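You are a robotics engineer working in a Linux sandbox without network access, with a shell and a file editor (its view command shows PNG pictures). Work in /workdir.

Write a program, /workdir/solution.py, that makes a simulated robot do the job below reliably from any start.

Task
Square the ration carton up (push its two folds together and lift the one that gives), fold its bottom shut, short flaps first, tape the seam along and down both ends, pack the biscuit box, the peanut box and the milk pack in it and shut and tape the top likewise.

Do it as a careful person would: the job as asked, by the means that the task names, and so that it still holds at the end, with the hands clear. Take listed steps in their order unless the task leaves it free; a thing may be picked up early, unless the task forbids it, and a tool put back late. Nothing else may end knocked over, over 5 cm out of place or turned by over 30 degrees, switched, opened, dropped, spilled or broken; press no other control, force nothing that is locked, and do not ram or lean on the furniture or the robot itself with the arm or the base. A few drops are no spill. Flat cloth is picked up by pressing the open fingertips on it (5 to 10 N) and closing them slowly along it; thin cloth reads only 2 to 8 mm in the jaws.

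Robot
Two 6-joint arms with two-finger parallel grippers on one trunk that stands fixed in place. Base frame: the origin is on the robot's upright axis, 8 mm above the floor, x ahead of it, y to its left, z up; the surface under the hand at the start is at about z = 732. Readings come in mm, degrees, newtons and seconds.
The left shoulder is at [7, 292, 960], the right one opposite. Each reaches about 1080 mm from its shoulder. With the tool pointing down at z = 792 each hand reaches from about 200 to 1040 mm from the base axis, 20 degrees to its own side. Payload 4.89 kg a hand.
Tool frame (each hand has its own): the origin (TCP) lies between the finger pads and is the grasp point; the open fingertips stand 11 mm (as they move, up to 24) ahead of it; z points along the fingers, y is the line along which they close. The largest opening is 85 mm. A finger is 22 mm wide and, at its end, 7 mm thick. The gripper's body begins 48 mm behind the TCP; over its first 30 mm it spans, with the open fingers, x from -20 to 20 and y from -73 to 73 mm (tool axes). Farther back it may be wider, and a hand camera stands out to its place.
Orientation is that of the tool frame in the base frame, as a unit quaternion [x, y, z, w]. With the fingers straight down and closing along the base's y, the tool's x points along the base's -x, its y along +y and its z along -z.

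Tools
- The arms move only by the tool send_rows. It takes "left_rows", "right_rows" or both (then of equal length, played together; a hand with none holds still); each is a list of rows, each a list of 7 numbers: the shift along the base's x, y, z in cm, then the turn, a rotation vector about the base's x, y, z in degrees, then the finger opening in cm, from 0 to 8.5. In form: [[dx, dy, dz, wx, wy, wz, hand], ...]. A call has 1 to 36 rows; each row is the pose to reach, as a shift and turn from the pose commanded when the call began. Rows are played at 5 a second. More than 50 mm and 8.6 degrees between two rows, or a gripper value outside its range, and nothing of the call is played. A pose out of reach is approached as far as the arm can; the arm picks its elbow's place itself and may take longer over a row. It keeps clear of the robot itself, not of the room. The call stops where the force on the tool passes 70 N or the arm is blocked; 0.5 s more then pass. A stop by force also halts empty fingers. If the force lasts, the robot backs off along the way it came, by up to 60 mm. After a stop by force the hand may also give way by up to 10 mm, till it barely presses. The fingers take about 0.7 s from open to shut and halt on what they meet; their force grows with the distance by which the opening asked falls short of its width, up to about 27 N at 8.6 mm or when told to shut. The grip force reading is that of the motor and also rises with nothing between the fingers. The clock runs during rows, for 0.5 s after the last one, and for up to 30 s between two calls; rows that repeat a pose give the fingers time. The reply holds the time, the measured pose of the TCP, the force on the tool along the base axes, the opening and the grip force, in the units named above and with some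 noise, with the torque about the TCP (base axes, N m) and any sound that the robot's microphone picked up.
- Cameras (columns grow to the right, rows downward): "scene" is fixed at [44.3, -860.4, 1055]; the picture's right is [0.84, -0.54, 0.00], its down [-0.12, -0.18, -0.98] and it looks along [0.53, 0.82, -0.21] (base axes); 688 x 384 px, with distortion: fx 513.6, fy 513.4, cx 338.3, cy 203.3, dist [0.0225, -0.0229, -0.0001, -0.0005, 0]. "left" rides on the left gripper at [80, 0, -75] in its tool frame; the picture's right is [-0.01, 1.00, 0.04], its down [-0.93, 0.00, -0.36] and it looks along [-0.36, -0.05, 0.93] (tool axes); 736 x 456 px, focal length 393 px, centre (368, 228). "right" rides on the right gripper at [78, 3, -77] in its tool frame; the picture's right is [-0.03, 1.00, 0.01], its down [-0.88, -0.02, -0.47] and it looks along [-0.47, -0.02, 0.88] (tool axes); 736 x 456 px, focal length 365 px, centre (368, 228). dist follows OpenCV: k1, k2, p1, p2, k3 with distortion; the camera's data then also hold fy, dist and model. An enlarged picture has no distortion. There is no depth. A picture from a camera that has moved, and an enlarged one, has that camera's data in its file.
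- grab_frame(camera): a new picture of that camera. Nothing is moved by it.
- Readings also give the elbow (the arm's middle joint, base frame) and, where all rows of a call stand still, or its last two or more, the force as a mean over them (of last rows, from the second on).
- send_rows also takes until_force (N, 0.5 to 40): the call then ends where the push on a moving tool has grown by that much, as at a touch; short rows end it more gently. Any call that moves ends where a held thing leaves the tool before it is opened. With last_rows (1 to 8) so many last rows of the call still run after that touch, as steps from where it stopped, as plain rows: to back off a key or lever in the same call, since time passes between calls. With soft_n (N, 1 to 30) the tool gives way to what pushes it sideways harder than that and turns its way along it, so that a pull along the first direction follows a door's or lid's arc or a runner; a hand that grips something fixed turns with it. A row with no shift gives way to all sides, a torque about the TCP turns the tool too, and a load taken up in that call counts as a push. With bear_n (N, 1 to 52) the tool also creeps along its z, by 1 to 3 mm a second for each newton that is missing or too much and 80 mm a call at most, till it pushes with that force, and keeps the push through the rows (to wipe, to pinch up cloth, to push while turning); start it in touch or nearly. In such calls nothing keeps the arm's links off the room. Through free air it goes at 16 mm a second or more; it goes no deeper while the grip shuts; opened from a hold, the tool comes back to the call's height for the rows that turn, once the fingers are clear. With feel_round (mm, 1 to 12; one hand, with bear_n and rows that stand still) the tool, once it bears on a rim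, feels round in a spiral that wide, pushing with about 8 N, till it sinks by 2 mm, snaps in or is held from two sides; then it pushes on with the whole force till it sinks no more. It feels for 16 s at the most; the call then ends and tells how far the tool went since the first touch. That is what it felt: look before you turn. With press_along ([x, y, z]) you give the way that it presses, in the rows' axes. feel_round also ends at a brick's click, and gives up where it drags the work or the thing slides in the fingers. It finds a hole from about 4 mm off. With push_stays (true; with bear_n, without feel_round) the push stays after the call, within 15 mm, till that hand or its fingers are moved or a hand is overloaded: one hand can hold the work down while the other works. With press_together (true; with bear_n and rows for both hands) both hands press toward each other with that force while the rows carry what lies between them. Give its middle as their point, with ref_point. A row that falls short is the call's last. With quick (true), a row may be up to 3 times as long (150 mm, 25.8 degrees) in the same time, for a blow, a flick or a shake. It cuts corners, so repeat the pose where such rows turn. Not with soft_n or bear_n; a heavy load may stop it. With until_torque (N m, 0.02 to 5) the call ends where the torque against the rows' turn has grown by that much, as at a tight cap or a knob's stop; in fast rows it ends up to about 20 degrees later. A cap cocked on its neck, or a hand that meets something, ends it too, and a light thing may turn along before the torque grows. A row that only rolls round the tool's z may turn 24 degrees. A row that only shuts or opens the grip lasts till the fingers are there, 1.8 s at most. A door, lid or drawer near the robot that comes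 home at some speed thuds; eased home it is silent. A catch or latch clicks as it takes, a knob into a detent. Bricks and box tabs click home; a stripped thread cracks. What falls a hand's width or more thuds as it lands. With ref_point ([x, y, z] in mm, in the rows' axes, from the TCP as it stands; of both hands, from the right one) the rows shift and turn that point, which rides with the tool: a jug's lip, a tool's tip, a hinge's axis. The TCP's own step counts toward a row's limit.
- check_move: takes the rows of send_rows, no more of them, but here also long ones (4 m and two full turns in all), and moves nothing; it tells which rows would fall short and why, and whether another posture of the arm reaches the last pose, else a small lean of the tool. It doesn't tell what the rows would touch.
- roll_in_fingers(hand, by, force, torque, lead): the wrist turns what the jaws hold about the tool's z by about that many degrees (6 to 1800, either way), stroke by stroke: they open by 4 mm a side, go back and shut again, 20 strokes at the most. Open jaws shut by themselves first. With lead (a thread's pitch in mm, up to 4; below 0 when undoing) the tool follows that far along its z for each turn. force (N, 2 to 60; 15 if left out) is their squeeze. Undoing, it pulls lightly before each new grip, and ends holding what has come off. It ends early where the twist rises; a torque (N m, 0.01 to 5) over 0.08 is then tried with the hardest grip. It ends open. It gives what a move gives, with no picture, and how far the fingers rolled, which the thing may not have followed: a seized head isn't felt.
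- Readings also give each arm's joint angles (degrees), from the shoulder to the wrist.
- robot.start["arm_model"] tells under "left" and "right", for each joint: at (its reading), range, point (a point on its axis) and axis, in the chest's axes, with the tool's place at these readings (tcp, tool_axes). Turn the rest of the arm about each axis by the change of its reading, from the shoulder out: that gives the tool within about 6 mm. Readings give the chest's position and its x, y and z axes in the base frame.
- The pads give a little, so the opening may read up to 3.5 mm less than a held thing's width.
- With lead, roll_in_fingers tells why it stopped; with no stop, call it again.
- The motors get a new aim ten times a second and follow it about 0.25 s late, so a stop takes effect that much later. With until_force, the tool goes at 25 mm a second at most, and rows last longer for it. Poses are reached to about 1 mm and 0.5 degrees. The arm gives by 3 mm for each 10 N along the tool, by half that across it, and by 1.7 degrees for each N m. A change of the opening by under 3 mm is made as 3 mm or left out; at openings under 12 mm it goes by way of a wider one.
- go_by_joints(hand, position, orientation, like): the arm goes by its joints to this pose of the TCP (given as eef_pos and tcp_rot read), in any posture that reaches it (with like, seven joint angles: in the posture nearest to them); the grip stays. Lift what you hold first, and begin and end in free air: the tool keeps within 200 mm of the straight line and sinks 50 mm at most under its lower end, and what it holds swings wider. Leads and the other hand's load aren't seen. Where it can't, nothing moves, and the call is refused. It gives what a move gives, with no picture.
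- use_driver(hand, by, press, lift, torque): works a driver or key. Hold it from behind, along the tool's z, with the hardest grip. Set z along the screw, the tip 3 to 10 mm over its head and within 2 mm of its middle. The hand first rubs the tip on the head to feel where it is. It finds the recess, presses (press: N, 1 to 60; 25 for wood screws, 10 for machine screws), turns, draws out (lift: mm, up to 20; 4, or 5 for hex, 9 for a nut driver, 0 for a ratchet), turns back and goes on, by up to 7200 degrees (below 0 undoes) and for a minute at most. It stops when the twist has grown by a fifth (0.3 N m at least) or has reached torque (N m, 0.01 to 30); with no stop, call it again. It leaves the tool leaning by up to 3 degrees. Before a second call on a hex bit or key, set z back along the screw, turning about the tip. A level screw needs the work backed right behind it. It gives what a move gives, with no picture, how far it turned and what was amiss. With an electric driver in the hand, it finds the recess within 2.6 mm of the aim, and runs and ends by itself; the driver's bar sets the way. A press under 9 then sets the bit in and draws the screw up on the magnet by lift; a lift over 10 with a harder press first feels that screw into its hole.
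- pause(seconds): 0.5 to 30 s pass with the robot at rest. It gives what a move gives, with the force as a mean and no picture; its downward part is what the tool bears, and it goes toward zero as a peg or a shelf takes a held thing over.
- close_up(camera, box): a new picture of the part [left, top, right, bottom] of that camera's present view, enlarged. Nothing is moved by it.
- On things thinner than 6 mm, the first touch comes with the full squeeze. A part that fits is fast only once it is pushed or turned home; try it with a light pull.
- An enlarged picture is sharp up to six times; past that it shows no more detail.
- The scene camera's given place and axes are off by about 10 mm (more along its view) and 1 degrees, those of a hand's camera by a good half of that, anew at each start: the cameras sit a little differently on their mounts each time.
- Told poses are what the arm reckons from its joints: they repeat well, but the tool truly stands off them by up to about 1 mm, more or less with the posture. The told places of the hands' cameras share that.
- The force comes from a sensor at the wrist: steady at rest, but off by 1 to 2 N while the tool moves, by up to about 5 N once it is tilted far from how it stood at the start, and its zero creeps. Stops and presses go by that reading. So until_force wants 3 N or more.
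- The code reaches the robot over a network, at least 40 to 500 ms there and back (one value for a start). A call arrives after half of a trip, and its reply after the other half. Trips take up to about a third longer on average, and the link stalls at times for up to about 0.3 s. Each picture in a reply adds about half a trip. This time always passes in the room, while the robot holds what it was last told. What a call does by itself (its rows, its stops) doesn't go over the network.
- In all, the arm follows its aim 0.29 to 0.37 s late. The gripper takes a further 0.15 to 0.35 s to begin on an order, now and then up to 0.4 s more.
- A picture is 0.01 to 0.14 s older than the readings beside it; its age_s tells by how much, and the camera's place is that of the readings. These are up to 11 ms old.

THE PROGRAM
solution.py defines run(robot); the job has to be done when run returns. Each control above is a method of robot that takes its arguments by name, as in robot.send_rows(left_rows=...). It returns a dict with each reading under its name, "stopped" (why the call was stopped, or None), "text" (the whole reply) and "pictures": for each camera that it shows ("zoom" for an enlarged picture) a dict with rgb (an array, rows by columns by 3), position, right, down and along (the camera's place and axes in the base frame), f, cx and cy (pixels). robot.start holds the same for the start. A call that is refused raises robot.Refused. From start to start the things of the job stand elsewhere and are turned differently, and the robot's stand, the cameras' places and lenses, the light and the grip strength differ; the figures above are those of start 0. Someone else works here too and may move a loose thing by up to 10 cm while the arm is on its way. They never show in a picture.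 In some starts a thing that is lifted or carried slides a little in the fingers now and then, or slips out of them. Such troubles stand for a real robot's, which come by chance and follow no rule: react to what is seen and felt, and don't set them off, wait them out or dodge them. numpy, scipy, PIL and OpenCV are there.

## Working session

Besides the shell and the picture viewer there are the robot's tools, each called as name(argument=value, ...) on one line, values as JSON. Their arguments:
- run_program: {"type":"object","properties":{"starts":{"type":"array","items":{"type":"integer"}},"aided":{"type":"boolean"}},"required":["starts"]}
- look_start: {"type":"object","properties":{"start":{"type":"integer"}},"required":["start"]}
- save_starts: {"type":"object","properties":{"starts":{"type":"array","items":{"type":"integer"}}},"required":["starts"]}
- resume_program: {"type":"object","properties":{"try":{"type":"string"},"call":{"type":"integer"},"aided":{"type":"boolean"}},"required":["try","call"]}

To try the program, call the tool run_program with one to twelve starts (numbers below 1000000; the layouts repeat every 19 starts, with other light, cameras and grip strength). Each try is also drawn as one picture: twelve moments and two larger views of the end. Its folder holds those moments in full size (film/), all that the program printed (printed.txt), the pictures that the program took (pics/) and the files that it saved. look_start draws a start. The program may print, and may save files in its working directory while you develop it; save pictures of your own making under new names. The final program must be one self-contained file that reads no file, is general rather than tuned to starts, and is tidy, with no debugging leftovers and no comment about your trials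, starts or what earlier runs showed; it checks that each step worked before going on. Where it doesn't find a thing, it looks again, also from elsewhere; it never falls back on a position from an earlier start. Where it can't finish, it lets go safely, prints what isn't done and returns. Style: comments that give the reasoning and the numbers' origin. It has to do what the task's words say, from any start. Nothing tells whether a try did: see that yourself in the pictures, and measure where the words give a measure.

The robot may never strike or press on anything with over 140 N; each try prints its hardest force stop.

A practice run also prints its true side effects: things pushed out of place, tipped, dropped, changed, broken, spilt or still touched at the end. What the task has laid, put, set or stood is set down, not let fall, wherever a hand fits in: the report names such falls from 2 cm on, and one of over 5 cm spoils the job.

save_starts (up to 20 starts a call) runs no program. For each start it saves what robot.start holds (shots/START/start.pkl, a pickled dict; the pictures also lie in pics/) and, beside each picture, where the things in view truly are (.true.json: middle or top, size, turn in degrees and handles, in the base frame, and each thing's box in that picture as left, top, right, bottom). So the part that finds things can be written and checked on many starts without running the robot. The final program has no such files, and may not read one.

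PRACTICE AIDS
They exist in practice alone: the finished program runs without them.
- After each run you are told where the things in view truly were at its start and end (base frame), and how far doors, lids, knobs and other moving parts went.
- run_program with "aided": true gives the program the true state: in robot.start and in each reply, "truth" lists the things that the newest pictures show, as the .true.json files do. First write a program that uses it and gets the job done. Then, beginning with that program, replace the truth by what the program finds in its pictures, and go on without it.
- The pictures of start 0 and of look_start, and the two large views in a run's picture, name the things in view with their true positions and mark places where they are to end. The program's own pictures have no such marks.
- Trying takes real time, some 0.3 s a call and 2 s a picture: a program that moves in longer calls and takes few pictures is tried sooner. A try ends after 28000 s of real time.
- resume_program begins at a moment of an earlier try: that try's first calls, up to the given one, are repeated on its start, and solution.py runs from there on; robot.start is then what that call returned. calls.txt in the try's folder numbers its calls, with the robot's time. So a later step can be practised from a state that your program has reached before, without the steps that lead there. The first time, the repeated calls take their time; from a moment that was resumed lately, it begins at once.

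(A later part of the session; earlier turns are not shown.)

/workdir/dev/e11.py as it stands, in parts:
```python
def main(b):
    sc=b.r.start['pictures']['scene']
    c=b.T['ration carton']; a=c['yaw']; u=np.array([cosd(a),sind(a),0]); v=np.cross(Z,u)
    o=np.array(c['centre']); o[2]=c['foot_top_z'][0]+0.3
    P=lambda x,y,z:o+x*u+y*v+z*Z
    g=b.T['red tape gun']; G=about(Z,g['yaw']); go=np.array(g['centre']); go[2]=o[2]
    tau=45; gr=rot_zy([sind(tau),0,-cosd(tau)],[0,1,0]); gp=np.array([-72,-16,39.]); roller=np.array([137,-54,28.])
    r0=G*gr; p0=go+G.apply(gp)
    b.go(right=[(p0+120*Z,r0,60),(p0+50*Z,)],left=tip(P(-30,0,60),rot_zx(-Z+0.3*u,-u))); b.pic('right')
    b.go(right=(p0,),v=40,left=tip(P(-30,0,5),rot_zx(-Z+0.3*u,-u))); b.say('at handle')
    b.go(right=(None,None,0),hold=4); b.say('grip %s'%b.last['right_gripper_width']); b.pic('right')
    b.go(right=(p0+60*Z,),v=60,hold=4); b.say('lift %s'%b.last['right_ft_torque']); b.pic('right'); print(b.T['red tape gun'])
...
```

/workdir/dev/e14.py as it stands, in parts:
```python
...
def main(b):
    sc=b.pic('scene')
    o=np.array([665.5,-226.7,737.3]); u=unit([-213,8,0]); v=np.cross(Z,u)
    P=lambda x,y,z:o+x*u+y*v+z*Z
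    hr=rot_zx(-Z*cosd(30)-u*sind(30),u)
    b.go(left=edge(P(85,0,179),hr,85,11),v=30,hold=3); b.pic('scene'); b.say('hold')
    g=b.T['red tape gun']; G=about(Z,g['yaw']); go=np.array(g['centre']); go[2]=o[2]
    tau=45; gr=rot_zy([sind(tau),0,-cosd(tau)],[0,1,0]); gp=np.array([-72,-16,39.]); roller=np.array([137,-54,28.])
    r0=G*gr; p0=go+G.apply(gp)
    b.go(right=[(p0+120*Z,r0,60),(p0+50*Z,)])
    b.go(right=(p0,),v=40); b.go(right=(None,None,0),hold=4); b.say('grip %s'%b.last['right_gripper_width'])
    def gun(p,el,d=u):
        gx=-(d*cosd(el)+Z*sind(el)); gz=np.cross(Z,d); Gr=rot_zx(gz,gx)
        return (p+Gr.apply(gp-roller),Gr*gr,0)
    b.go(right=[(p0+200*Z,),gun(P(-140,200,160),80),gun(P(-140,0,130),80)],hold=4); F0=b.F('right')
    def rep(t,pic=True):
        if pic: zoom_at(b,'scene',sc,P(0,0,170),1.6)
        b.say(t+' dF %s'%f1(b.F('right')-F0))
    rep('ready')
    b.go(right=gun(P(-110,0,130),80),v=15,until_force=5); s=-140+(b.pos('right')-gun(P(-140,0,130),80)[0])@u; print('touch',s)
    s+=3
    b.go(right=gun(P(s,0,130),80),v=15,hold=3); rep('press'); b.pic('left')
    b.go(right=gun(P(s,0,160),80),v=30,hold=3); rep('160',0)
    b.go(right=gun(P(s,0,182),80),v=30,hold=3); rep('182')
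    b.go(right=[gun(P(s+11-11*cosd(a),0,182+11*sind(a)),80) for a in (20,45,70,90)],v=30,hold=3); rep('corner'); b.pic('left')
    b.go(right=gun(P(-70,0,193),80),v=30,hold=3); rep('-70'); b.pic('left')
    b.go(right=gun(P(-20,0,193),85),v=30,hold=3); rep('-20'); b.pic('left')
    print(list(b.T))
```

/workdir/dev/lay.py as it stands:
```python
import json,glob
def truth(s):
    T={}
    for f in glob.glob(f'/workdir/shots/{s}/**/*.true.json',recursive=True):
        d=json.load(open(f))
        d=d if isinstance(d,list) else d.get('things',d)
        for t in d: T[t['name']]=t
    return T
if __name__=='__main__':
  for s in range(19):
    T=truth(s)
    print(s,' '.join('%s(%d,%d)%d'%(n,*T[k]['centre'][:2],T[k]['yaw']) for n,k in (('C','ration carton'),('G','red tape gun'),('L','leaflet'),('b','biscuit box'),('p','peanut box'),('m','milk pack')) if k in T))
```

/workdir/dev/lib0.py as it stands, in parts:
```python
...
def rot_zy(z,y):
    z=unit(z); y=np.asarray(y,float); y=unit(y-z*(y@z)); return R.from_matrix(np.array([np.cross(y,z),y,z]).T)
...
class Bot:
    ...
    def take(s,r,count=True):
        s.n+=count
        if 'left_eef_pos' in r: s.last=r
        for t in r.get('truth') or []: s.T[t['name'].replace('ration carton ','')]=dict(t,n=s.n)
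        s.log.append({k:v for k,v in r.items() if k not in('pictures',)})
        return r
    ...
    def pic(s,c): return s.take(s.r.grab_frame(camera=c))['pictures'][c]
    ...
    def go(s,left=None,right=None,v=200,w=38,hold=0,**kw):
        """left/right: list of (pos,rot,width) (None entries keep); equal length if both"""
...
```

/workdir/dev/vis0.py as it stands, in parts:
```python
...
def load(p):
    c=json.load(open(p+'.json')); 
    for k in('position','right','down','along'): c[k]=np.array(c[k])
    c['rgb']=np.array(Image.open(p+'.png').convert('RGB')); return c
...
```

View /workdir/dev/m.png

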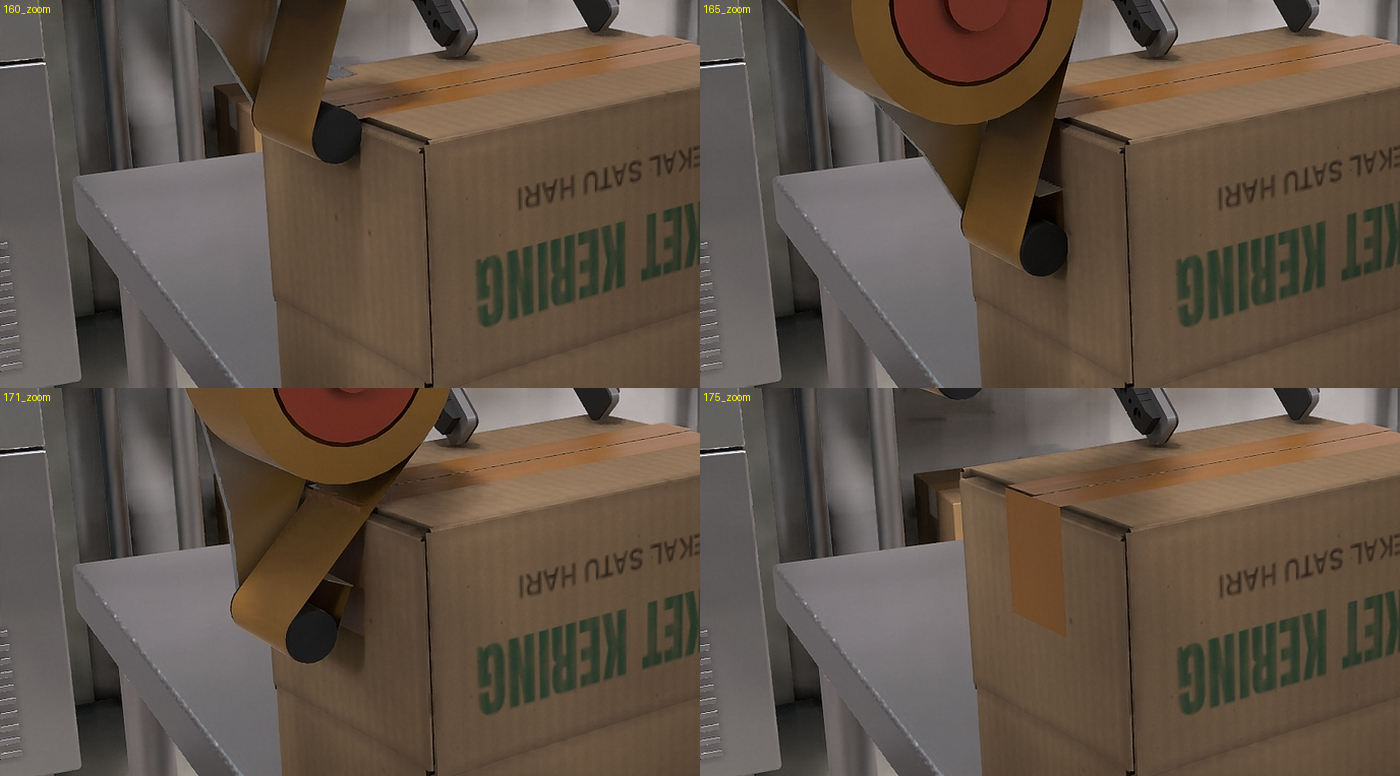

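```bash
cd /workdir
cat > dev/geo.py <<'E'
import numpy as np
from scipy.spatial.transform import Rotation
X,Y,Z=np.eye(3)
def sind(a): return np.sin(np.radians(a))
def cosd(a): return np.cos(np.radians(a))
def shift(x=0.,y=0.,z=0.):
    T=np.eye(4); T[:3,3]=x,y,z; return T
def turn(axis,deg):
    T=np.eye(4); T[:3,:3]=Rotation.from_rotvec(np.asarray(axis,float)*deg,degrees=True).as_matrix(); return T
inv=np.linalg.inv
def apply(T,P): return np.asarray(P,float)@np.swapaxes(T[...,:3,:3],-1,-2)+T[...,None,:3,3]
DOWN=turn(X,180)   # tool x along frame +x
SIDE={'left':1,'right':-1}
HAND=np.array([[0,0,10,14],[0,0,-20,24],[0,40,-50,26],[0,-40,-50,26],[0,0,-70,36],[0,0,-115,40],[0,0,-160,40],[0,0,-200,40],[79,0,-92,20],[-38,0,-97,24]],float)
def arm(hand,T):
    s=SIDE[hand]; base=np.array([60,420.*s,960]); z=T[:,:3,2]; x=T[:,:3,0]
    w=T[:,:3,3]-242*z; r=w-base
    psi=np.arctan2(r[:,1],r[:,0])+s*np.arcsin(np.minimum(1,134/np.hypot(r[:,0],r[:,1])))
    e=np.stack([np.cos(psi),np.sin(psi),0*psi],1); n=np.cross(Z,e)
    d=np.cross(z,n); d/=np.linalg.norm(d,axis=1,keepdims=True)
    dot=lambda a,b:(a*b).sum(1)
    w2=w-100*d; w1=w2+s*127*n
    a,b=dot(w2-base,e),w2[:,2]-base[2]; L=np.hypot(a,b)
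    q4=np.arccos(np.clip((L*L-425**2-392**2)/(2*425*392),-1,1))
    q2=np.arctan2(a,b)-np.arctan2(392*np.sin(q4),425+392*np.cos(q4))
    el=base+425*(e*np.sin(q2)[:,None]+Z*np.cos(q2)[:,None])
    q5=np.degrees(q2+q4+np.arctan2(d[:,2],dot(d,e))); q6=np.degrees(np.arccos(-s*dot(z,n)))
    q7=np.degrees(s*np.arctan2(-dot(x,np.cross(d,z)),-dot(x,d)))
    inn=-s*138*n
    links=[(base+inn,el+inn,55,8),(el+inn*0.5,el,55,2),(el,w1,42,9),(w1,w2,44,4),(w2,w,44,3),(w+45*-z,w,42,1)]
    C=np.concatenate([p[:,None]+(q-p)[:,None]*np.linspace(0,1,k)[:,None] for p,q,_,k in links]+[apply(T,HAND[:,:3])],1)
    rad=np.concatenate([[r]*k for *_,r,k in links]+[HAND[:,3]])
    m=dict(reach=795-L,fold=L-160,q6=3*(np.minimum(q6,180-q6)-20),q7=3*(170-abs(q7)),q5=3*np.minimum(q5+60,265-q5))
    return C,rad,m
def gap(A,ra,B,rb): return (np.linalg.norm(A[:,:,None]-B[:,None],axis=3)-ra[:,None]-rb).min((1,2))
GRIP=shift(-72,-16.5,39)@turn(Y,135)
GUN=np.array([[29,8,28,58],[85,-25,28,35],[135,-45,28,28],[-140,-16,28,22]],float)
def margins(L,Rr,gun=False):
    m={}; S={}
    for h,T in(('left',L),('right',Rr)):
        if T is None: continue
        C,r,k=arm(h,T)
        if h=='right' and gun: C=np.concatenate([C,apply(T@inv(GRIP),GUN[:,:3])],1); r=np.r_[r,GUN[:,3]]
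        k['pole']=(np.hypot(C[...,0]+20,C[...,1])-r).min(1)-35
        k['self']=gap(C[:,:8],r[:8],C[:,27:],r[27:])
        k['base']=(np.maximum(np.hypot(C[:,19:,0]-60,C[:,19:,1]-420*SIDE[h])-75,C[:,19:,2]-1030)-r[19:]).min(1)
        k['bench']=(np.maximum(C[...,0]-175,C[...,2]-800)-r).min(1)
        m.update({h[0]+'_'+a:b for a,b in k.items()}); S[h]=C,r
    if len(S)==2:
        (A,ra),(B,rb)=S['left'],S['right']
        m['arms']=np.minimum(gap(A[:,:27],ra[:27],B,rb),gap(A,ra,B[:,:27],rb[:27]))-20
        m['hands']=gap(A[:,27:],ra[27:],B[:,27:],rb[27:])*2
    return m,S
E
cat > dev/feas.py <<'E'
from geo import *
import itertools
def lean(az,t): return turn(Z,az)@turn(Y,t)@DOWN   # wrist leans toward azimuth az, camera on that side
def at(p,Rm,pt): return shift(*p)@Rm@shift(*(-np.array(pt,float)))
def gunp(s,z,el):
    G=np.eye(4); gx=-np.array([cosd(el),0,sind(el)]); G[:3,:3]=np.array([gx,np.cross(Y,gx),Y]).T
    return shift(s,0,z)@G@shift(-141,50,-28)@GRIP
# frame: x=d (right hand's end), y=w (right hand's side)
def squeeze(half,az,a0,t=35):
    return [[turn(Z,az)@shift(0,0,h)@turn(X,a)@at((s*half,0,0),lean(0 if s>0 else 180,t),(-11,0,11)) for s in(-1,1)] for a,h in((a0,80),(a0,130),(a0+45,170),(a0+90,130),(a0+90,80))]
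def short(l,t=15):
    return [[at((s*x,0,z),turn(X,-s*l)@lean(0 if s>0 else 180,t),(-11,0,24)) for s in(-1,1)] for x,z in((125,230),(52,185),(66,150))]
def long(az,t):
    return [[at((0,s*y,z),lean(az if s>0 else az+180,t),(0,0,24)) for s in(-1,1)] for y,z in((105,230),(33,187))]
def tape1(s,az,t,e):
    L=at((s,0,184),lean(az,t),(11,0,11))
    return [[L,gunp(*a)] for a in((-140,130,e),(-121,185,e),(-105,197,e),(-60,197,e))]
def tape2(s,az,t):
    L=at((s,-45,184),lean(az,t),(11,0,11))
    return [[L,gunp(*a)] for a in((100,197,55),(121,185,44),(121,130,44),(140,130,52))]
ST=dict(sqS=(lambda a,t:squeeze(108,0,a,t),[(-65,-55,-45,-35,-25),(30,45)]),sqL=(lambda a,t:squeeze(73,90,a,t),[(-65,-55,-45,-35,-25),(30,45)]),short=(short,[(0,10,20),(10,20)]),long=(long,[(0,30,60,90),(20,35)]),
 t1=(tape1,[(30,55,80),(-60,-30,0,-120,-150),(0,20,40),(72,85,100)]),t2=(tape2,[(-60,-20),(-90,-135,180),(15,40)]))
ST={k:(list(itertools.product(*P)),np.array([f(*p) for p in itertools.product(*P)])) for k,(f,P) in ST.items()}
def best(k,F):
    P,W=ST[k]; n,m=W.shape[:2]; W=(F@W).reshape(-1,2,4,4)
    M,_=margins(W[:,0],W[:,1],k[0]=='t'); names=list(M); A=np.array([M[a] for a in names]).reshape(len(names),n,m).min(2)
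    i=A.min(0).argmax(); return A[:,i].min(),names[A[:,i].argmin()],P[i]
if __name__=='__main__':
  for x,y in((400,-200),(480,-120),(480,-250),(560,-200),(660,-220),(760,-220)):
    for psi in(0,20,40,60,75,90,105):
        F=shift(x,y,740)@turn(Z,180+psi)
        print(x,y,psi,' '.join('%s %d%s'%(k,m,(':'+n if m<25 else '')+(str(p).replace(' ','') if k=='t1' else '')) for k in ST for m,n,p in[best(k,F)]))
E
cd dev; time python3 feas.py
```

```text
400 -200 0 sqS -139:l_reach sqL -13:r_fold short 51 long 97 t1 82(30,-60,40,100) t2 -35:r_fold
400 -200 20 sqS -82:r_fold sqL 14:l_q6 short 61 long 99 t1 90(80,-120,40,100) t2 -53:r_self
400 -200 40 sqS -65:r_fold sqL 15:r_q7 short 77 long 104 t1 90(80,-120,40,100) t2 -30:r_self
400 -200 60 sqS -66:r_self sqL -4:arms short 105 long 99 t1 35(55,-120,40,100) t2 38
400 -200 75 sqS -87:r_fold sqL -47:l_bench short 105 long 94 t1 20:arms(55,-30,40,85) t2 97
400 -200 90 sqS 1:r_fold sqL -57:arms short 105 long 86 t1 17:arms(80,-60,40,85) t2 105
400 -200 105 sqS 27 sqL -37:arms short 105 long 60 t1 -12:arms(80,-60,40,100) t2 105
480 -120 0 sqS -48:l_reach sqL 61 short 54 long 105 t1 75(30,-60,40,100) t2 24:r_fold
480 -120 20 sqS -30:r_fold sqL 51 short 105 long 105 t1 77(30,-60,40,85) t2 -57:r_pole
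480 -120 40 sqS 24:r_fold sqL 43 short 105 long 104 t1 85(55,-60,40,85) t2 55
480 -120 60 sqS -21:r_fold sqL 17:r_q7 short 105 long 104 t1 57(80,-120,40,85) t2 105
480 -120 75 sqS 1:r_fold sqL 13:r_q7 short 105 long 96 t1 27(30,-30,40,85) t2 105
480 -120 90 sqS 52 sqL -5:arms short 105 long 94 t1 19:arms(80,-30,40,85) t2 105
480 -120 105 sqS 57 sqL -7:arms short 105 long 94 t1 6:arms(80,-60,40,85) t2 75
480 -250 0 sqS -141:l_reach sqL 49 short 27 long 105 t1 85(55,-60,20,100) t2 -43:r_self
480 -250 20 sqS -86:l_reach sqL 32 short 91 long 104 t1 85(80,-120,20,100) t2 -37:r_self
480 -250 40 sqS -88:r_fold sqL 19:r_q7 short 105 long 104 t1 65(80,-120,40,85) t2 61
480 -250 60 sqS -77:r_fold sqL -9:r_q7 short 105 long 94 t1 41(55,-120,40,85) t2 105
480 -250 75 sqS 2:r_fold sqL -43:arms short 105 long 94 t1 21:arms(55,-60,40,85) t2 105
480 -250 90 sqS 56 sqL -30:arms short 105 long 94 t1 35(55,-60,40,100) t2 105
480 -250 105 sqS 39 sqL -20:arms short 105 long 53 t1 -7:arms(30,-60,40,100) t2 63
560 -200 0 sqS -160:l_reach sqL 72 short 0:l_reach long 105 t1 79(30,-60,40,100) t2 -63:r_pole
560 -200 20 sqS -113:l_reach sqL 55 short 67 long 105 t1 82(55,-60,40,85) t2 32
560 -200 40 sqS -43:l_reach sqL 28 short 105 long 104 t1 83(55,-60,40,72) t2 103
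560 -200 60 sqS -11:r_fold sqL 28 short 105 long 104 t1 50(30,-60,40,72) t2 105
560 -200 75 sqS 49 sqL 2:arms short 105 long 94 t1 28(80,-60,40,72) t2 105
560 -200 90 sqS 75 sqL 5:arms short 105 long 94 t1 10:arms(80,-60,40,72) t2 66
560 -200 105 sqS 56 sqL -13:arms short 105 long 79 t1 0:arms(55,-60,40,85) t2 0:r_reach
660 -220 0 sqS -247:l_reach sqL 65 short -89:l_reach long 105 t1 74(30,-60,40,85) t2 29
660 -220 20 sqS -203:l_reach sqL 40 short -22:l_reach long 105 t1 69(30,-30,40,72) t2 55
660 -220 40 sqS -137:l_reach sqL 15:r_q6 short 46 long 104 t1 42(30,-60,40,72) t2 92
660 -220 60 sqS -33:l_reach sqL 2:r_q7 short 105 long 94 t1 -7:r_reach(30,-60,20,72) t2 105
660 -220 75 sqS 41 sqL -10:r_reach short 105 long 94 t1 -32:r_reach(30,-60,20,72) t2 47
660 -220 90 sqS 63 sqL -38:arms short 105 long 65 t1 -49:r_reach(30,-120,20,72) t2 -22:r_reach
660 -220 105 sqS 46 sqL -57:arms short 105 long 53 t1 -55:r_reach(30,-60,40,72) t2 -94:r_reach
760 -220 0 sqS -324:l_reach sqL 22:r_q6 short -170:l_reach long 50 t1 68(30,-30,40,72) t2 37
760 -220 20 sqS -285:l_reach sqL 13:r_reach short -105:l_reach long 61 t1 21:r_reach(30,-60,20,72) t2 39
760 -220 40 sqS -222:l_reach sqL -41:r_reach short -35:l_reach long 63 t1 -44:r_reach(30,-60,20,72) t2 77
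760 -220 60 sqS -124:l_reach sqL -75:r_reach short 29 long 64 t1 -95:r_reach(30,-60,0,72) t2 42
760 -220 75 sqS -36:l_reach sqL -85:r_reach short 71 long 27 t1 -120:r_reach(30,-60,0,72) t2 -38:r_reach
760 -220 90 sqS 24:l_reach sqL -107:arms short 61 long 53 t1 -135:r_reach(30,-60,0,72) t2 -111:r_reach
760 -220 105 sqS 20:r_reach sqL -89:r_reach short 55 long 17:r_reach t1 -140:r_reach(30,-60,0,72) t2 -187:r_reach
real	0m2.835s
user	0m2.621s
sys	0m0.314s
```

```bash
cd /workdir
mkdir -p src && cat > src/a_geo.py <<'E'
"""Erect, tape, pack and close the ration carton.

Lengths are in mm, angles in degrees, forces in N. A pose is a 4 x 4 matrix in the base frame
unless said otherwise. The file has five parts: geometry and a model of the arms, the hands'
paths for each step, the planner that picks places where those paths fit, vision, and the job.
"""
import itertools

import cv2
import numpy as np
from scipy import ndimage
from scipy.optimize import least_squares
from scipy.spatial import ConvexHull
from scipy.spatial.transform import Rotation

# ------------------------------------------------------------------------------------- geometry

X, Y, Z = np.eye(3)
HANDS = ("left", "right")
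inv = np.linalg.inv
norm = np.linalg.norm


class Trouble(Exception):
    """A step did not come out as it should."""


def sind(angle):
    return np.sin(np.radians(angle))


def cosd(angle):
    return np.cos(np.radians(angle))


def wrap(angle, period=360):
    return (angle + period / 2) % period - period / 2


def shift(x=0.0, y=0.0, z=0.0):
    pose = np.eye(4)
    pose[:3, 3] = x, y, z
    return pose


def turn(axis, angle=1.0):
    pose = np.eye(4)
    pose[:3, :3] = cv2.Rodrigues(np.radians(np.asarray(axis, float) * angle))[0]
    return pose


def place(x, y, z, yaw):
    return shift(x, y, z) @ turn(Z, yaw)


def yaw_of(pose):
    return np.degrees(np.arctan2(pose[1, 0], pose[0, 0]))


def apply(pose, points):
    """Points carried by one pose or by each of many."""
    return np.asarray(points, float) @ np.swapaxes(pose[..., :3, :3], -1, -2) + pose[..., None, :3, 3]


def difference(a, b):
    """Shift and rotation vector, in base axes, that lead from pose a to pose b."""
    return b[:3, 3] - a[:3, 3], Rotation.from_matrix(b[:3, :3] @ a[:3, :3].T).as_rotvec(degrees=True)


def blend(a, b, part):
    step, spin = difference(a, b)
    pose = turn(spin, part) @ a
    pose[:3, 3] = a[:3, 3] + part * step
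    return pose


def refine(path, mm, degrees):
    """Fill in a path of pose tuples so that no step is longer than given; the first is left out."""
    fine = []
    for here, there in zip(path, path[1:]):
        sizes = [max(norm(s) / mm, norm(r) / degrees) for s, r in map(difference, here, there)]
        count = max(1, int(np.ceil(max(sizes) - 1e-6)))
        fine += [[blend(a, b, (k + 1) / count) for a, b in zip(here, there)] for k in range(count)]
    return fine


class Block:
    """A cuboid of that size standing on the origin of its pose."""

    def __init__(self, pose, size):
        self.pose, self.size = pose, np.asarray(size, float)

    def distance(self, points):
        out = abs((points - self.pose[:3, 3]) @ self.pose[:3, :3] - self.size * Z / 2) - self.size / 2
        return norm(np.maximum(out, 0), axis=-1) + np.minimum(out.max(-1), 0)

    def corners(self):
        return apply(self.pose, self.size * list(itertools.product((-.5, .5), (-.5, .5), (0, 1))))


# ----------------------------------------------------------------------------------- the things

# The carton is a standard slotted case; the creases hinge at the board's inner face.
LENGTH, WIDTH, HEIGHT, BOARD, FLAP = 210.0, 140.0, 114.5, 3.5, 71.0
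END, SIDE = LENGTH / 2 + BOARD, WIDTH / 2 + BOARD       # from its middle to the walls' outer faces
CREASE = 55.5                                           # from its middle to a long flap's crease
SHORT_DROP = 4.0                                        # the short flaps hinge that much lower
SPAN = CREASE + FLAP                                    # from its middle to the open flaps' edges
RIM_INVERTED, RIM_UPRIGHT = SPAN + CREASE, HEIGHT / 2 + CREASE      # upper creases over the table
# The flat's frame lies under the middle of its lower long wall, x toward the fold that gives,
# y toward the top flaps. A standing carton's frame lies under its middle, x along the seam.
FLAT_MIDDLE = shift(WIDTH / 2)
FLAT_SIZE = (LENGTH + WIDTH, 2 * SPAN, 11.0)

# The tape gun's frame: on the side plate that it lies on, x toward the nose.
ROLL, ROLL_RADIUS, HUB_RADIUS, ROLL_TOP = (29.0, 8.0), 55.0, 38.0, 53.0
ROLLER, ROLLER_RADIUS, TAPE_WIDTH = (141.0, -50.0, 28.0), 12.5, 48.0
HANDLE, HANDLE_SIZE = shift(-94, -16.5, 12), (120.0, 22.0, 32.0)
GUN_BALLS = np.array([[29, 8, 28, 58], [90, -22, 28, 34], [135, -44, 28, 29], [-135, -16, 28, 22]], float)

# The leaflet is an A3 sheet on a stand; its frame lies under the middle of its lower edge, x to its back.
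LEAFLET_WIDTH, LEAFLET_HEIGHT, LEAFLET_LEAN = 420.0, 297.0, 27.0


def gun_blocks(pose):
    return [Block(pose @ shift(*ROLL), (110, 110, 58)), Block(pose @ shift(115, -25), (80, 76, 54)),
            Block(pose @ HANDLE, HANDLE_SIZE)]


def leaflet_blocks(pose):
    return [Block(pose @ turn(Y, LEAFLET_LEAN) @ shift(60), (120, LEAFLET_WIDTH, LEAFLET_HEIGHT))]


def outline(length, width, z=0.0, count=6):
    """Points round a level rectangle."""
    ring = np.array([[1, 1], [-1, 1], [-1, -1], [1, -1], [1, 1]]) * [length / 2, width / 2]
    points = np.concatenate([np.linspace(a, b, count, endpoint=False) for a, b in zip(ring, ring[1:])])
    return np.c_[points, np.full(len(points), z)]


# ------------------------------------------------------------------------------------- the arms

# Link lengths and places are those of robot.start["arm_model"]; the radii wrap the visible shells.
UPPER_ARM, FOREARM, WRIST_SIDE, WRIST_LINK, WRIST_TO_TCP = 425.0, 392.0, 134.0, 100.0, 242.0
ARM_BASE = {"left": np.array([60.0, 420.0, 960.0]), "right": np.array([60.0, -420.0, 960.0])}
UPPER_BALLS, FORE_BALLS, ARM_BALLS = 8, 19, 27          # where each part ends in an arm's list of balls
OPEN, SHUT = 85.0, 0.0
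PAD = 11.0                                              # half a finger's width


def tip_ahead(opening):
    """How far the fingertips stand ahead of the TCP; the linkage draws them back as it opens."""
    return np.interp(opening, (0, 22, 45, 65, 85), (24.2, 24, 22, 18, 11))


def hand_balls(opening):
    """Gripper, camera and plug block as balls (x, y, z, radius) in the tool's frame."""
    wide = opening / OPEN
    jaw = [(opening / 2 + 2, tip_ahead(opening) - 8, 9), (opening / 2 + 6, -6, 12),
           (20 + 37 * wide, -32, 18), (42 + 13 * wide, -62, 20)]
    body = [(0, 0, -75, 30), (0, 0, -120, 40), (0, 0, -165, 40), (79, 0, -92, 20), (-38, 0, -97, 24)]
    return np.array([(0, s * y, z, r) for y, z, r in jaw for s in (1, -1)] + body, float)


def ball_gap(a, a_radii, b, b_radii):
    square = (a * a).sum(2)[:, :, None] + (b * b).sum(2)[:, None] - 2 * a @ b.transpose(0, 2, 1)
    return (np.sqrt(np.maximum(square, 0)) - a_radii[:, None] - b_radii).min((1, 2))


def arm_balls(hand, poses, tool):
    """Solve the elbow-up posture for many poses. Returns the balls of arm and tool and what is left
    to the joints' ends and to the robot's own body, a degree counting as 3 mm."""
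    def dot(a, b):
        return (a * b).sum(1)

    side, base = (1 if hand == "left" else -1), ARM_BASE[hand]
    x, z = poses[:, :3, 0], poses[:, :3, 2]
    wrist = poses[:, :3, 3] - WRIST_TO_TCP * z
    out = wrist - base
    pan = np.arctan2(out[:, 1], out[:, 0]) + side * np.arcsin(np.minimum(1, WRIST_SIDE / norm(out[:, :2], axis=1)))
    ahead = np.stack([np.cos(pan), np.sin(pan), 0 * pan], 1)
    across = np.cross(Z, ahead)
    link = np.cross(z, across)
    link /= norm(link, axis=1, keepdims=True) + 1e-9
    knuckle = wrist - WRIST_LINK * link
    far, high = dot(knuckle - base, ahead), knuckle[:, 2] - base[2]
    stretch = np.hypot(far, high)
    bend = np.arccos(np.clip((stretch ** 2 - UPPER_ARM ** 2 - FOREARM ** 2) / (2 * UPPER_ARM * FOREARM), -1, 1))
    lift = np.arctan2(far, high) - np.arctan2(FOREARM * np.sin(bend), UPPER_ARM + FOREARM * np.cos(bend))
    elbow = base + UPPER_ARM * (ahead * np.sin(lift)[:, None] + Z * np.cos(lift)[:, None])
    pitch = np.degrees(lift + bend + np.arctan2(link[:, 2], dot(link, ahead)))
    swing = np.degrees(np.arccos(abs(dot(z, across)).clip(0, 1)))
    roll = np.degrees(np.arctan2(dot(x, np.cross(link, z)), -dot(x, link)))

    inner, cuff = -side * 138 * across, knuckle + side * 127 * across
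    links = [(base + inner, elbow + inner, 55, 8), (elbow + inner / 2, elbow, 55, 2), (elbow, cuff, 42, 9),
             (cuff, knuckle, 44, 4), (knuckle, wrist, 44, 3), (wrist - 45 * z, wrist, 42, 1)]
    balls = np.concatenate([np.linspace(a, b, n, axis=1) for a, b, _, n in links] + [apply(poses, tool[:, :3])], 1)
    radii = np.concatenate([[r] * n for _, _, r, n in links] + [tool[:, 3]])

    # The body: a mast behind the middle, the bench under both arms, and the arm's own foot.
    mast = norm(balls[..., :2] - (-20, 0), axis=2) - 35
    bench = np.maximum(balls[..., 0] - 175, balls[..., 2] - 800)
    foot = np.maximum(norm(balls[..., :2] - base[:2], axis=2) - 75, balls[..., 2] - 1030)
    foot[:, :FORE_BALLS] = np.inf
    spare = [800 - stretch, stretch - 152, 3 * (swing - 18), 3 * (172 - abs(roll)), 3 * (165 - abs(pitch - 103)),
             (np.minimum.reduce([mast, bench, foot]) - radii).min(1),
             ball_gap(balls[:, :UPPER_BALLS], radii[:UPPER_BALLS], balls[:, ARM_BALLS:], radii[ARM_BALLS:])]
    return balls, radii, np.min(spare, 0)


def clearance(poses, tools, blocks, table):
    """The least room, in mm, at each of many postures. poses and tools are dicts by hand."""
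    spare, arms = [], []
    for hand in poses:
        balls, radii, own = arm_balls(hand, np.asarray(poses[hand]), tools[hand])
        low, low_radii = balls[:, FORE_BALLS - 3:], radii[FORE_BALLS - 3:]
        spare += [own, (balls[:, :ARM_BALLS, 2] - radii[:ARM_BALLS]).min(1) - table]
        spare += [(block.distance(low) - low_radii).min(1) for block in blocks]
        arms.append((balls, radii))
    if len(arms) == 2:
        (a, ra), (b, rb) = arms
        # The controller keeps about 20 mm round the links; the two grippers may come closer.
        ra, rb = (r + 15 * (np.arange(len(r)) < ARM_BALLS) for r in (ra, rb))
        spare.append(ball_gap(a, ra, b, rb))
    return np.min(spare, 0)


E
cat > src/b_paths.py <<'E'
# ------------------------------------------------------------------------------------ the paths
# Each path is a list of (left pose, right pose) in the frame of the flat or of the standing carton.

def finger(x, y, z, azimuth, tilt, opening=SHUT, edge=-PAD):
    """The pose with one edge of the fingertips at a point. The camera faces that azimuth and the wrist
    leans toward it, so edge -PAD leads in a push and edge +PAD is the lowest."""
    return place(x, y, z, azimuth) @ turn(Y, tilt) @ turn(X, 180) @ shift(-edge, 0, -tip_ahead(opening))


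def mirrored(pose):
    """The right hand's pose, and the left one's opposite it."""
    return [turn(Z, 180) @ pose, pose]


def drag_grip(axis, tilt):
    """Two fingertips on the flat, far enough apart to turn it against the table's friction."""
    tips = mirrored(finger(105, 0, FLAT_SIZE[2], 0, tilt, edge=PAD))
    return [FLAT_MIDDLE @ turn(Z, axis) @ pose for pose in tips]


def fold_grip(push, height=0.0):
    """The fingers' edges at the flat's two folds. Flat faces would clamp both layers and lock it; an
    edge low on the fold that stays and one high on the fold that gives make it buckle open."""
    return [finger(-LENGTH / 2 + push, 0, 3 + height, 180, 6), finger(LENGTH / 2 + WIDTH - push, 0, 9 + height, 0, 15)]


def opened_to(angle):
    """The fingers in both folds with the short walls at that angle. The push that starts the opening
    fades out; past square the lower fold rises too, so that the hands stay apart."""
    push = np.interp(angle, (5, 10, 20, 30, 50, 90), (9, 7, 4, 2, 0, -1))
    low_tilt, high_tilt = np.interp(angle, (55, 88), (6, 27)), np.interp(angle, (45, 85), (15, 30))
    rock = max(np.degrees((2 * PAD * sind(low_tilt) - 2.3) / LENGTH), angle - 88)
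    pivot = np.array([LENGTH / 2, 0, 3.3])
    low = pivot + LENGTH * (Z * sind(rock) - X * cosd(rock))
    high = pivot + WIDTH * (X * cosd(angle - rock) + Z * sind(angle - rock))
    inward = push * (high - low) / norm(high - low)
    return [finger(*(low + inward), 180, low_tilt), finger(*(high - inward), 0, high_tilt)]


def off_folds():
    """Straight out of the folds: back along the arc the fingers would drag the carton with them."""
    return [[finger(-118, 0, 12, 180, 27), finger(125, 0, 150, 0, 30)],
            [finger(-135, 0, 30, 180, 30), finger(150, 0, 155, 0, 30)],
            [finger(-140, 0, 130, 180, 30), finger(150, 0, 190, 0, 30)]]


SQUEEZE_OPENING = 70.0      # four fingertips that far apart carry the carton's weight without twisting


def quarter_turn(half, profile, way, lean, tilt):
    """Squeeze two opposite walls, half from the middle along x, and roll the carton by 90 degrees about x
    in that way (1 or -1). profile holds its corners (y, z) round the walls' middle; lean shifts the
    wrists' sweep. Returns the parts: approach, squeeze, carry, set down, let go."""
    def hands(angle, gap, air):
        height = max(-(y * sind(way * angle) + z * cosd(way * angle)) for y, z in profile) + air
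        frame = shift(z=height) @ turn(X, way * (angle - 45) + lean)
        return [frame @ pose for pose in mirrored(finger(half + gap, 0, 0, 0, tilt, SQUEEZE_OPENING))]

    grip = -4                                           # the arms' give makes about 12 N of this
    return ([hands(0, 25, 70), hands(0, 22, 0)], [hands(0, grip, 0)],
            [hands(angle, grip, 14) for angle in range(0, 91, 10)], [hands(90, grip, 0.5)],
            [hands(90, 6, 0.5), hands(90, 22, 3), hands(90, 30, 70)])


TUBE_PROFILE = list(itertools.product((-SPAN, SPAN), (-SIDE, SIDE)))


def turn_over_parts(second, way, lean, tilt):
    """One of the two quarter turns, end over end and held by the long walls, that bring the top up."""
    lying = itertools.product((way * SPAN, -way * HEIGHT / 2), (-END, END))
    inverted = itertools.product((-END, END), (-SPAN, HEIGHT / 2))
    return [turn(Z, 90) @ np.array(part) for part in quarter_turn(SIDE, list(lying if second else inverted), way, lean, tilt)]


def flap_pinch(azimuth, roll, tilt):
    """One hand's grip on the upright flap at that azimuth of the inverted carton."""
    out = (SIDE if azimuth % 180 else END) - BOARD / 2
    return turn(Z, azimuth) @ finger(out, 0, 2 * SPAN - 30, roll, tilt, edge=0)


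def on_flap(wall, crease, angle, tilt):
    """A finger pushing the flap at +x inward to that angle from upright. On a flap that leans outward
    it follows the free edge; after that it bears 55 mm from the crease, for a light push."""
    radius, hinge = 55, wall - BOARD / 2
    if angle < 0:
        return finger(hinge + 2 - FLAP * sind(angle), 0, crease + FLAP * cosd(angle) + radius - FLAP, 0, tilt)
    heel = max(0, 2 * PAD * sind(angle + tilt - 90))    # past level the finger's other edge touches first
    return finger(hinge - radius * sind(angle) + BOARD / 2 * cosd(angle), 0,
                  crease + radius * cosd(angle) + BOARD / 2 * sind(angle) + heel, 0, tilt)


def short_flaps_at(rim, angle, swap, left_tilt, right_tilt):
    return [turn(Z, azimuth + 180 * swap) @ on_flap(END, rim - SHORT_DROP, angle, tilt)
            for azimuth, tilt in ((180, left_tilt), (0, right_tilt))]


def long_flaps_at(rim, angle, tilt):
    return mirrored(turn(Z, 90) @ on_flap(SIDE, rim, angle, tilt))


def spread_at(angle, tilt):
    """Both long top flaps pushed outward from inside."""
    radius = 58
    return mirrored(finger(0, SIDE - BOARD / 2 + radius * sind(angle) - BOARD / 2 * cosd(angle),
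                           RIM_UPRIGHT + radius * cosd(angle) + BOARD / 2 * sind(angle), 90, tilt, edge=PAD))


def top_of(rim):
    """Height of the shut long flaps' outer face."""
    return rim + 2.5


def straddle(rim, along, azimuth, tilt, depth=0.0):
    """The open left hand with one finger on each long flap."""
    return finger(along, 0, top_of(rim) - depth, azimuth, tilt, OPEN, PAD)


def steady(rim, along, tilt, depth=0.0):
    """The open left hand on its own flap, beside the tape, to hold the carton against the roller."""
    return finger(along, -50, top_of(rim) - depth, -90, tilt, OPEN, PAD)


def gun_grip(slant):
    """The tool's pose in the gun's frame: across the handle, the wrist slanted toward the butt."""
    return shift(-74, HANDLE[1, 3], 33 + slant / 15) @ turn(Y, 180 - slant)


def gun_at(along, height, elevation):
    """The upright gun with its roller's axis over the seam. It runs toward +x and its handle rises
    from there by the elevation."""
    return shift(along, 0, height) @ turn(Y, 180 - elevation) @ turn(X, -90) @ shift(*np.negative(ROLLER))


TAB = 54.0                  # how far down each end wall the roller goes; the leaflet shows about half way
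AT_WALL = END + ROLLER_RADIUS
LAST_WALL, CUT = 44.0, 52.0     # elevations: the blade just clears the last wall, and it bites
HANDOVER = -20.0            # where the roller waits, with enough tape down to hold both flaps


def tape_start(rim, elevation):
    """The gun's way from over the seam to the foot of the strip."""
    top = top_of(rim)
    return [gun_at(HANDOVER - 10, top + 70, elevation), gun_at(HANDOVER - 10, top + 24, elevation),
            gun_at(-AT_WALL - 14, top + 28, elevation), gun_at(-AT_WALL - 14, top - TAB, elevation)]


def tape_end(rim):
    """The gun's way off the carton after the cut."""
    top = top_of(rim)
    return [gun_at(AT_WALL + 16, top - TAB + 4, CUT), gun_at(AT_WALL + 16, top + 20, 62), gun_at(AT_WALL, top + 70, 75)]


E
cat > src/c_plan.py <<'E'
# ---------------------------------------------------------------------------------- the planner

ENOUGH = 35.0               # more room than this is no better


def tool_with(opening, load=None, balls=None):
    """A hand's balls, with those of a load whose pose in the tool's frame is given."""
    if load is None:
        return hand_balls(opening)
    return np.vstack([hand_balls(opening), np.c_[apply(load, balls[:, :3]), balls[:, 3]]])


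class Step:
    """The ways to do one step, the preferred values of each option first. path(*option) gives a few
    key postures."""

    def __init__(self, path, choices, tools):
        self.options = list(itertools.product(*choices))
        self.cost = np.array([sum(ranks) for ranks in itertools.product(*(range(len(c)) for c in choices))])
        self.paths = np.array([path(*option) for option in self.options])
        self.tools = tools

    def best(self, frame, blocks):
        """The room that the best way leaves with the work at that frame, and that way."""
        poses = (frame @ self.paths).reshape(-1, len(self.tools), 4, 4)
        room = clearance({hand: poses[:, k] for k, hand in enumerate(self.tools)}, self.tools, blocks, frame[2, 3])
        room = np.minimum(room.reshape(len(self.options), -1).min(1), ENOUGH)
        pick = np.argmax(room - self.cost)
        return room[pick], self.options[pick]


def both(opening):
    return {hand: hand_balls(opening) for hand in HANDS}


def erecting_steps(order):
    """order is 1 where the fold that gives lies at the right hand, else -1."""
    def squaring():
        return np.array([fold_grip(-12), opened_to(50), opened_to(90), opened_to(135), *off_folds()])[:, ::order]

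    def standing_up(lean, tilt):
        return np.concatenate(quarter_turn(END, TUBE_PROFILE, -1, lean, tilt))[[1, 3, 7, 12, 15, 16], ::order]

    return {"square": Step(squaring, [], both(SHUT)),
            "stand": Step(standing_up, [(0, 10, -10, 20, -20), (35, 45)], both(SQUEEZE_OPENING))}


def closing_steps():
    rims = (RIM_INVERTED, RIM_UPRIGHT)

    def short(*option):
        return [shift(z=air) @ np.array(short_flaps_at(rim, angle, *option))
                for rim in rims for angle, air in ((-15, 40), (90, 0), (130, 0))]

    def long(tilt):
        return [long_flaps_at(RIM_INVERTED, -20, tilt), long_flaps_at(RIM_INVERTED, 90, tilt),
                long_flaps_at(RIM_UPRIGHT, -75, tilt), long_flaps_at(RIM_UPRIGHT, 90, tilt)]

    def over(*option):
        return np.concatenate([np.concatenate(turn_over_parts(k, *option))[[0, 1, 7, 12, 15, 16]] for k in (0, 1)])

    return {"over": Step(over, [(1, -1), (0, 12, -12, 24, -24), (33, 45)], both(SQUEEZE_OPENING)),
            "short": Step(short, [(0, 1), (15, 28, 2, -10), (15, 28, 2, -10)], both(SHUT)),
            "long": Step(long, [(24, 34)], both(SHUT)),
            "spread": Step(lambda tilt: [spread_at(-25, tilt), spread_at(90, tilt)], [(12, 20, 28)], both(SHUT))}


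def taping_steps(slant):
    grip = gun_grip(slant)
    tools = {"left": hand_balls(OPEN), "right": tool_with(HANDLE_SIZE[1], inv(grip), GUN_BALLS)}

    def first(along, azimuth, tilt, elevation):
        return [[straddle(rim, along, azimuth, tilt), gun @ grip] for rim in (RIM_INVERTED, RIM_UPRIGHT)
                for gun in tape_start(rim, elevation)[2:] + [gun_at(HANDOVER, top_of(rim) + 12, elevation)]]

    def second(along, tilt):
        return [[steady(rim, along, tilt), gun @ grip] for rim in (RIM_INVERTED, RIM_UPRIGHT)
                for gun in (gun_at(AT_WALL, rim, LAST_WALL), gun_at(AT_WALL, rim - TAB, LAST_WALL), tape_end(rim)[0])]

    return {"tape end": Step(second, [(-40, -10), (35, 20, 45)], tools),
            "tape start": Step(first, [(80, 55), (0, -20, -35), (28, 18, 36), (80, 72, 90)], tools)}


class Bench:
    """What is known of the table: its height, and that it reaches under all that was found on it."""

    def __init__(self, height, points):
        self.height = height
        self.sides = ConvexHull(np.asarray(points)[:, :2]).equations

    def room(self, points, blocks):
        """How far the points keep from other things; it is negative too where they leave the table."""
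        inside = -(points[:, :2] @ self.sides[:, :2].T + self.sides[:, 2]).max()
        return min([ENOUGH + 4 * inside] + [block.distance(points).min() for block in blocks])


def choose(candidates, steps, blocks):
    """Of (frame, cost, room for the carton) pick the one whose tightest step has the most room for its cost.
    Returns that worth, the frame and the way to do each step."""
    best = (-np.inf, None, None)
    for frame, cost, room in sorted(candidates, key=lambda c: c[1] - min(c[2], ENOUGH)):
        room, ways = min(room, ENOUGH), {}
        for name, step in steps.items():
            if room - cost <= best[0]:
                break
            spare, ways[name] = step.best(frame, blocks)
            room = min(room, spare)
        if room - cost > best[0]:
            best = (room - cost, frame, ways)
    return best


def swept(start, end, points):
    return np.concatenate([apply(blend(start, end, part), points) for part in (0.25, 0.5, 0.75, 1)])


def plan_erecting(bench, flat, blocks):
    """Where to square the carton and stand it up: where it lies, or after a short drag."""
    order = 1 if flat[1, 0] < 0 else -1
    middle, rim = flat @ FLAT_MIDDLE, outline(*FLAT_SIZE, count=12)
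    candidates = [(flat, 0, ENOUGH)]
    for dx, dy, off in itertools.product(range(-60, 211, 30), range(-120, 121, 30), range(-30, 31, 10)):
        there = place(middle[0, 3] + dx, middle[1, 3] + dy, bench.height, off - 90 * order)
        # The flaps may hang over the table's edge; the walls may not.
        room = min([bench.room(apply(there, outline(LENGTH + WIDTH, 2 * SIDE)), [])]
                   + [10 + block.distance(swept(middle, there, rim)).min() for block in blocks])
        if room > 18:
            cost = 8 + np.hypot(dx, dy) / 50 + abs(wrap(yaw_of(there) - yaw_of(flat))) / 30
            candidates.append((there @ inv(FLAT_MIDDLE), cost, room))
    return choose(candidates, erecting_steps(order), blocks) + (order,)


def gun_lift(gun, slant):
    """The right hand's poses over the lying gun's handle and on it."""
    grip = gun @ gun_grip(slant)
    return [shift(z=75) @ grip, grip]


def plan_work(bench, carton, gun, blocks):
    """One place and turn of the carton at which it can be shut, taped, turned over and filled, and
    the slant of the grip on the gun."""
    rim, candidates = outline(2 * END, 2 * SIDE, 20, count=8), []
    for x, y, yaw in itertools.product(range(360, 841, 30), range(-360, 61, 30), range(170, 271, 10)):
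        there = place(x, y, bench.height, yaw)
        room = bench.room(apply(there, rim), blocks)
        if room > 10:
            like = there @ turn(Z, 180 * (abs(wrap(yaw - yaw_of(carton))) > 90))
            room = min([room] + [10 + block.distance(swept(carton, like, rim)).min() for block in blocks]
                       + [block.distance(apply(there, outline(340, 2 * SIDE, 150))).min() for block in blocks])
        if room > 18:
            candidates.append((there, norm(there[:3, 3] - carton[:3, 3]) / 60, room))
    steps, best = closing_steps(), (-np.inf, None, None, None)
    for slant in (45, 30, 15, 0):
        room = clearance({"right": gun_lift(gun, slant)}, {"right": hand_balls(50)}, [], bench.height).min()
        if min(room + 10, ENOUGH - 12) > best[0]:
            worth, frame, ways = choose(candidates, {**steps, **taping_steps(slant)}, blocks)
            if min(worth, room + 10) > best[0]:
                best = (min(worth, room + 10), frame, ways, slant)
    return best


E
cat > dev/tplan.py <<'E'
import sys,time,pickle
exec(''.join(open('/workdir/src/'+f).read() for f in('a_geo.py','b_paths.py','c_plan.py')))
TR=pickle.load(open('/workdir/dev/truths.pkl','rb'))
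def scene(s):
    T=TR[s]; z=T['ration carton']['foot_top_z'][0]
    P=lambda k,d=0:place(*T[k]['centre'][:2],z,T[k]['yaw']+d)
    flat=P('ration carton'); gun=P('red tape gun'); leaf=P('leaflet',90)@shift(-96.5)
    goods={k:Block(P(k),T[k]['size']) for k in('biscuit box','peanut box','milk pack')}
    pts=np.concatenate([Block(flat@FLAT_MIDDLE,FLAT_SIZE).corners(),gun_blocks(gun)[0].corners(),apply(leaf,[[0,-210,0],[0,210,0]])]+[g.corners() for g in goods.values()])
    return Bench(z,pts),flat,gun,leaf,goods
if __name__=='__main__':
  for s in map(int,sys.argv[1:]):
    bench,flat,gun,leaf,goods=scene(s); blocks=gun_blocks(gun)+leaflet_blocks(leaf)+list(goods.values())
    f=lambda F:'(%d,%d,%d)'%(F[0,3],F[1,3],yaw_of(F))
    t=time.time(); w,A,ways,order=plan_erecting(bench,flat,blocks); print(s,f(flat),'A %.0f'%w,f(A),ways['stand'],'%.0fs'%(time.time()-t),end=' ')
    t=time.time(); w,B,ways,sl=plan_work(bench,A,gun,blocks); print('B %.0f'%w,f(B),sl,str(list(ways.values())).replace(' ',''),'%.0fs'%(time.time()-t),flush=True)
E
cat > dev/e20.py <<'E'
def main(b):
    def aim(h,c,t,az=0):
        cam=b.r.start['pictures'][h]; Rc=R.from_matrix(np.array([cam['right'],cam['down'],cam['along']]).T)
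        r0=R.from_quat(b.r.start[h+'_tcp_rot']); rel=r0.inv()*Rc; off=r0.inv().apply(np.array(cam['position'])-b.r.start[h+'_eef_pos'])
        want=rot_zy(np.array(t,float)-c,[cosd(az),sind(az),0]); r=want*rel.inv()
        return (np.array(c)-r.apply(off),r,85)
    for L,Rr in ((((420,120,1260),(600,0,740),0),((420,-430,1260),(600,-380,740),0)),(((560,150,1250),(900,-50,740),-20),((560,-480,1250),(900,-380,740),10))):
        b.go(left=aim('left',*L),right=aim('right',*Rr),hold=1); b.pic('left'); b.pic('right')
    pickle.dump(b.T,open('T.pkl','wb'))
E
cat dev/lib0.py dev/e20.py > solution.py
```

```text
(no output)
```

save_starts(starts=[19,20,24,38,43,62])

```text
shots/19: start.pkl, pics/000_scene.true.json, pics/000_right.true.json, pics/000_left.true.json
shots/20: start.pkl, pics/000_scene.true.json, pics/000_right.true.json, pics/000_left.true.json
shots/24: start.pkl, pics/000_scene.true.json, pics/000_right.true.json, pics/000_left.true.json
shots/38: start.pkl, pics/000_scene.true.json, pics/000_right.true.json, pics/000_left.true.json
shots/43: start.pkl, pics/000_scene.true.json, pics/000_right.true.json, pics/000_left.true.json
shots/62: start.pkl, pics/000_scene.true.json, pics/000_right.true.json, pics/000_left.true.json
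```

```bash
cd /workdir/dev && python3 -c "
from lay import *
for s in (0,19,38,1,20,5,24,43,62):
    T=truth(s)
    print(s,' '.join('%s(%d,%d,%d)%d %s'%(n,*T[k]['centre'],T[k]['yaw'],[int(x) for x in T[k]['size']] if n in 'bpm' else '') for n,k in (('C','ration carton'),('G','red tape gun'),('L','leaflet'),('b','biscuit box'),('p','peanut box'),('m','milk pack')) if k in T), json.load(open(f'../shots/{s}/pics/000_scene.json'))['position'])
"
```

```text
0 C(402,-167,733)-79  G(468,-621,760)32  L(784,-217,864)-95  b(342,41,752)13 [118, 47, 41] p(453,114,749)12 [88, 52, 35] m(620,25,777)42 [39, 31, 91] [44.3, -860.4, 1055.0]
19 C(402,-167,733)-79  G(468,-621,760)32  L(784,-217,864)-95  b(342,41,752)13 [118, 47, 41] p(453,114,749)12 [88, 52, 35] m(620,25,777)42 [39, 31, 91] [250.3, -213.4, 1727.0]
38 C(402,-167,733)-79  L(784,-218,864)-95  b(342,40,752)13 [118, 47, 41] p(453,114,749)12 [88, 52, 35] m(620,25,777)42 [39, 31, 91] [43.2, -1208.6, 1230.1]
1 C(738,-180,745)-101  b(773,168,763)63 [114, 46, 40] p(739,0,760)74 [84, 50, 34] m(610,94,790)-119 [38, 31, 95] [146.9, 527.5, 1148.9]
20 C(738,-180,745)-101  G(700,-557,772)31  b(773,168,763)63 [114, 46, 40] p(739,0,760)74 [84, 50, 34] m(610,94,790)-119 [38, 31, 95] [186.2, 549.5, 1180.0]
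5 C(781,-180,746)-98  b(741,51,766)26 [124, 50, 43] p(741,138,762)30 [92, 54, 37] m(588,161,792)-180 [42, 34, 96] [13.9, 729.6, 1352.1]
24 C(781,-180,746)-98  b(741,51,766)26 [124, 50, 43] p(741,138,762)30 [92, 54, 37] m(588,160,792)-180 [42, 34, 96] [290.2, -828.1, 1091.8]
43 C(781,-180,746)-98  b(741,51,766)26 [124, 50, 43] p(741,138,762)30 [92, 54, 37] m(588,160,792)-180 [42, 34, 96] [-125.9, 732.0, 1236.8]
62 C(781,-180,746)-98  b(741,51,766)26 [124, 50, 43] p(741,138,762)30 [92, 54, 37] m(588,161,792)-180 [42, 34, 96] [32.0, 758.5, 1320.9]
```

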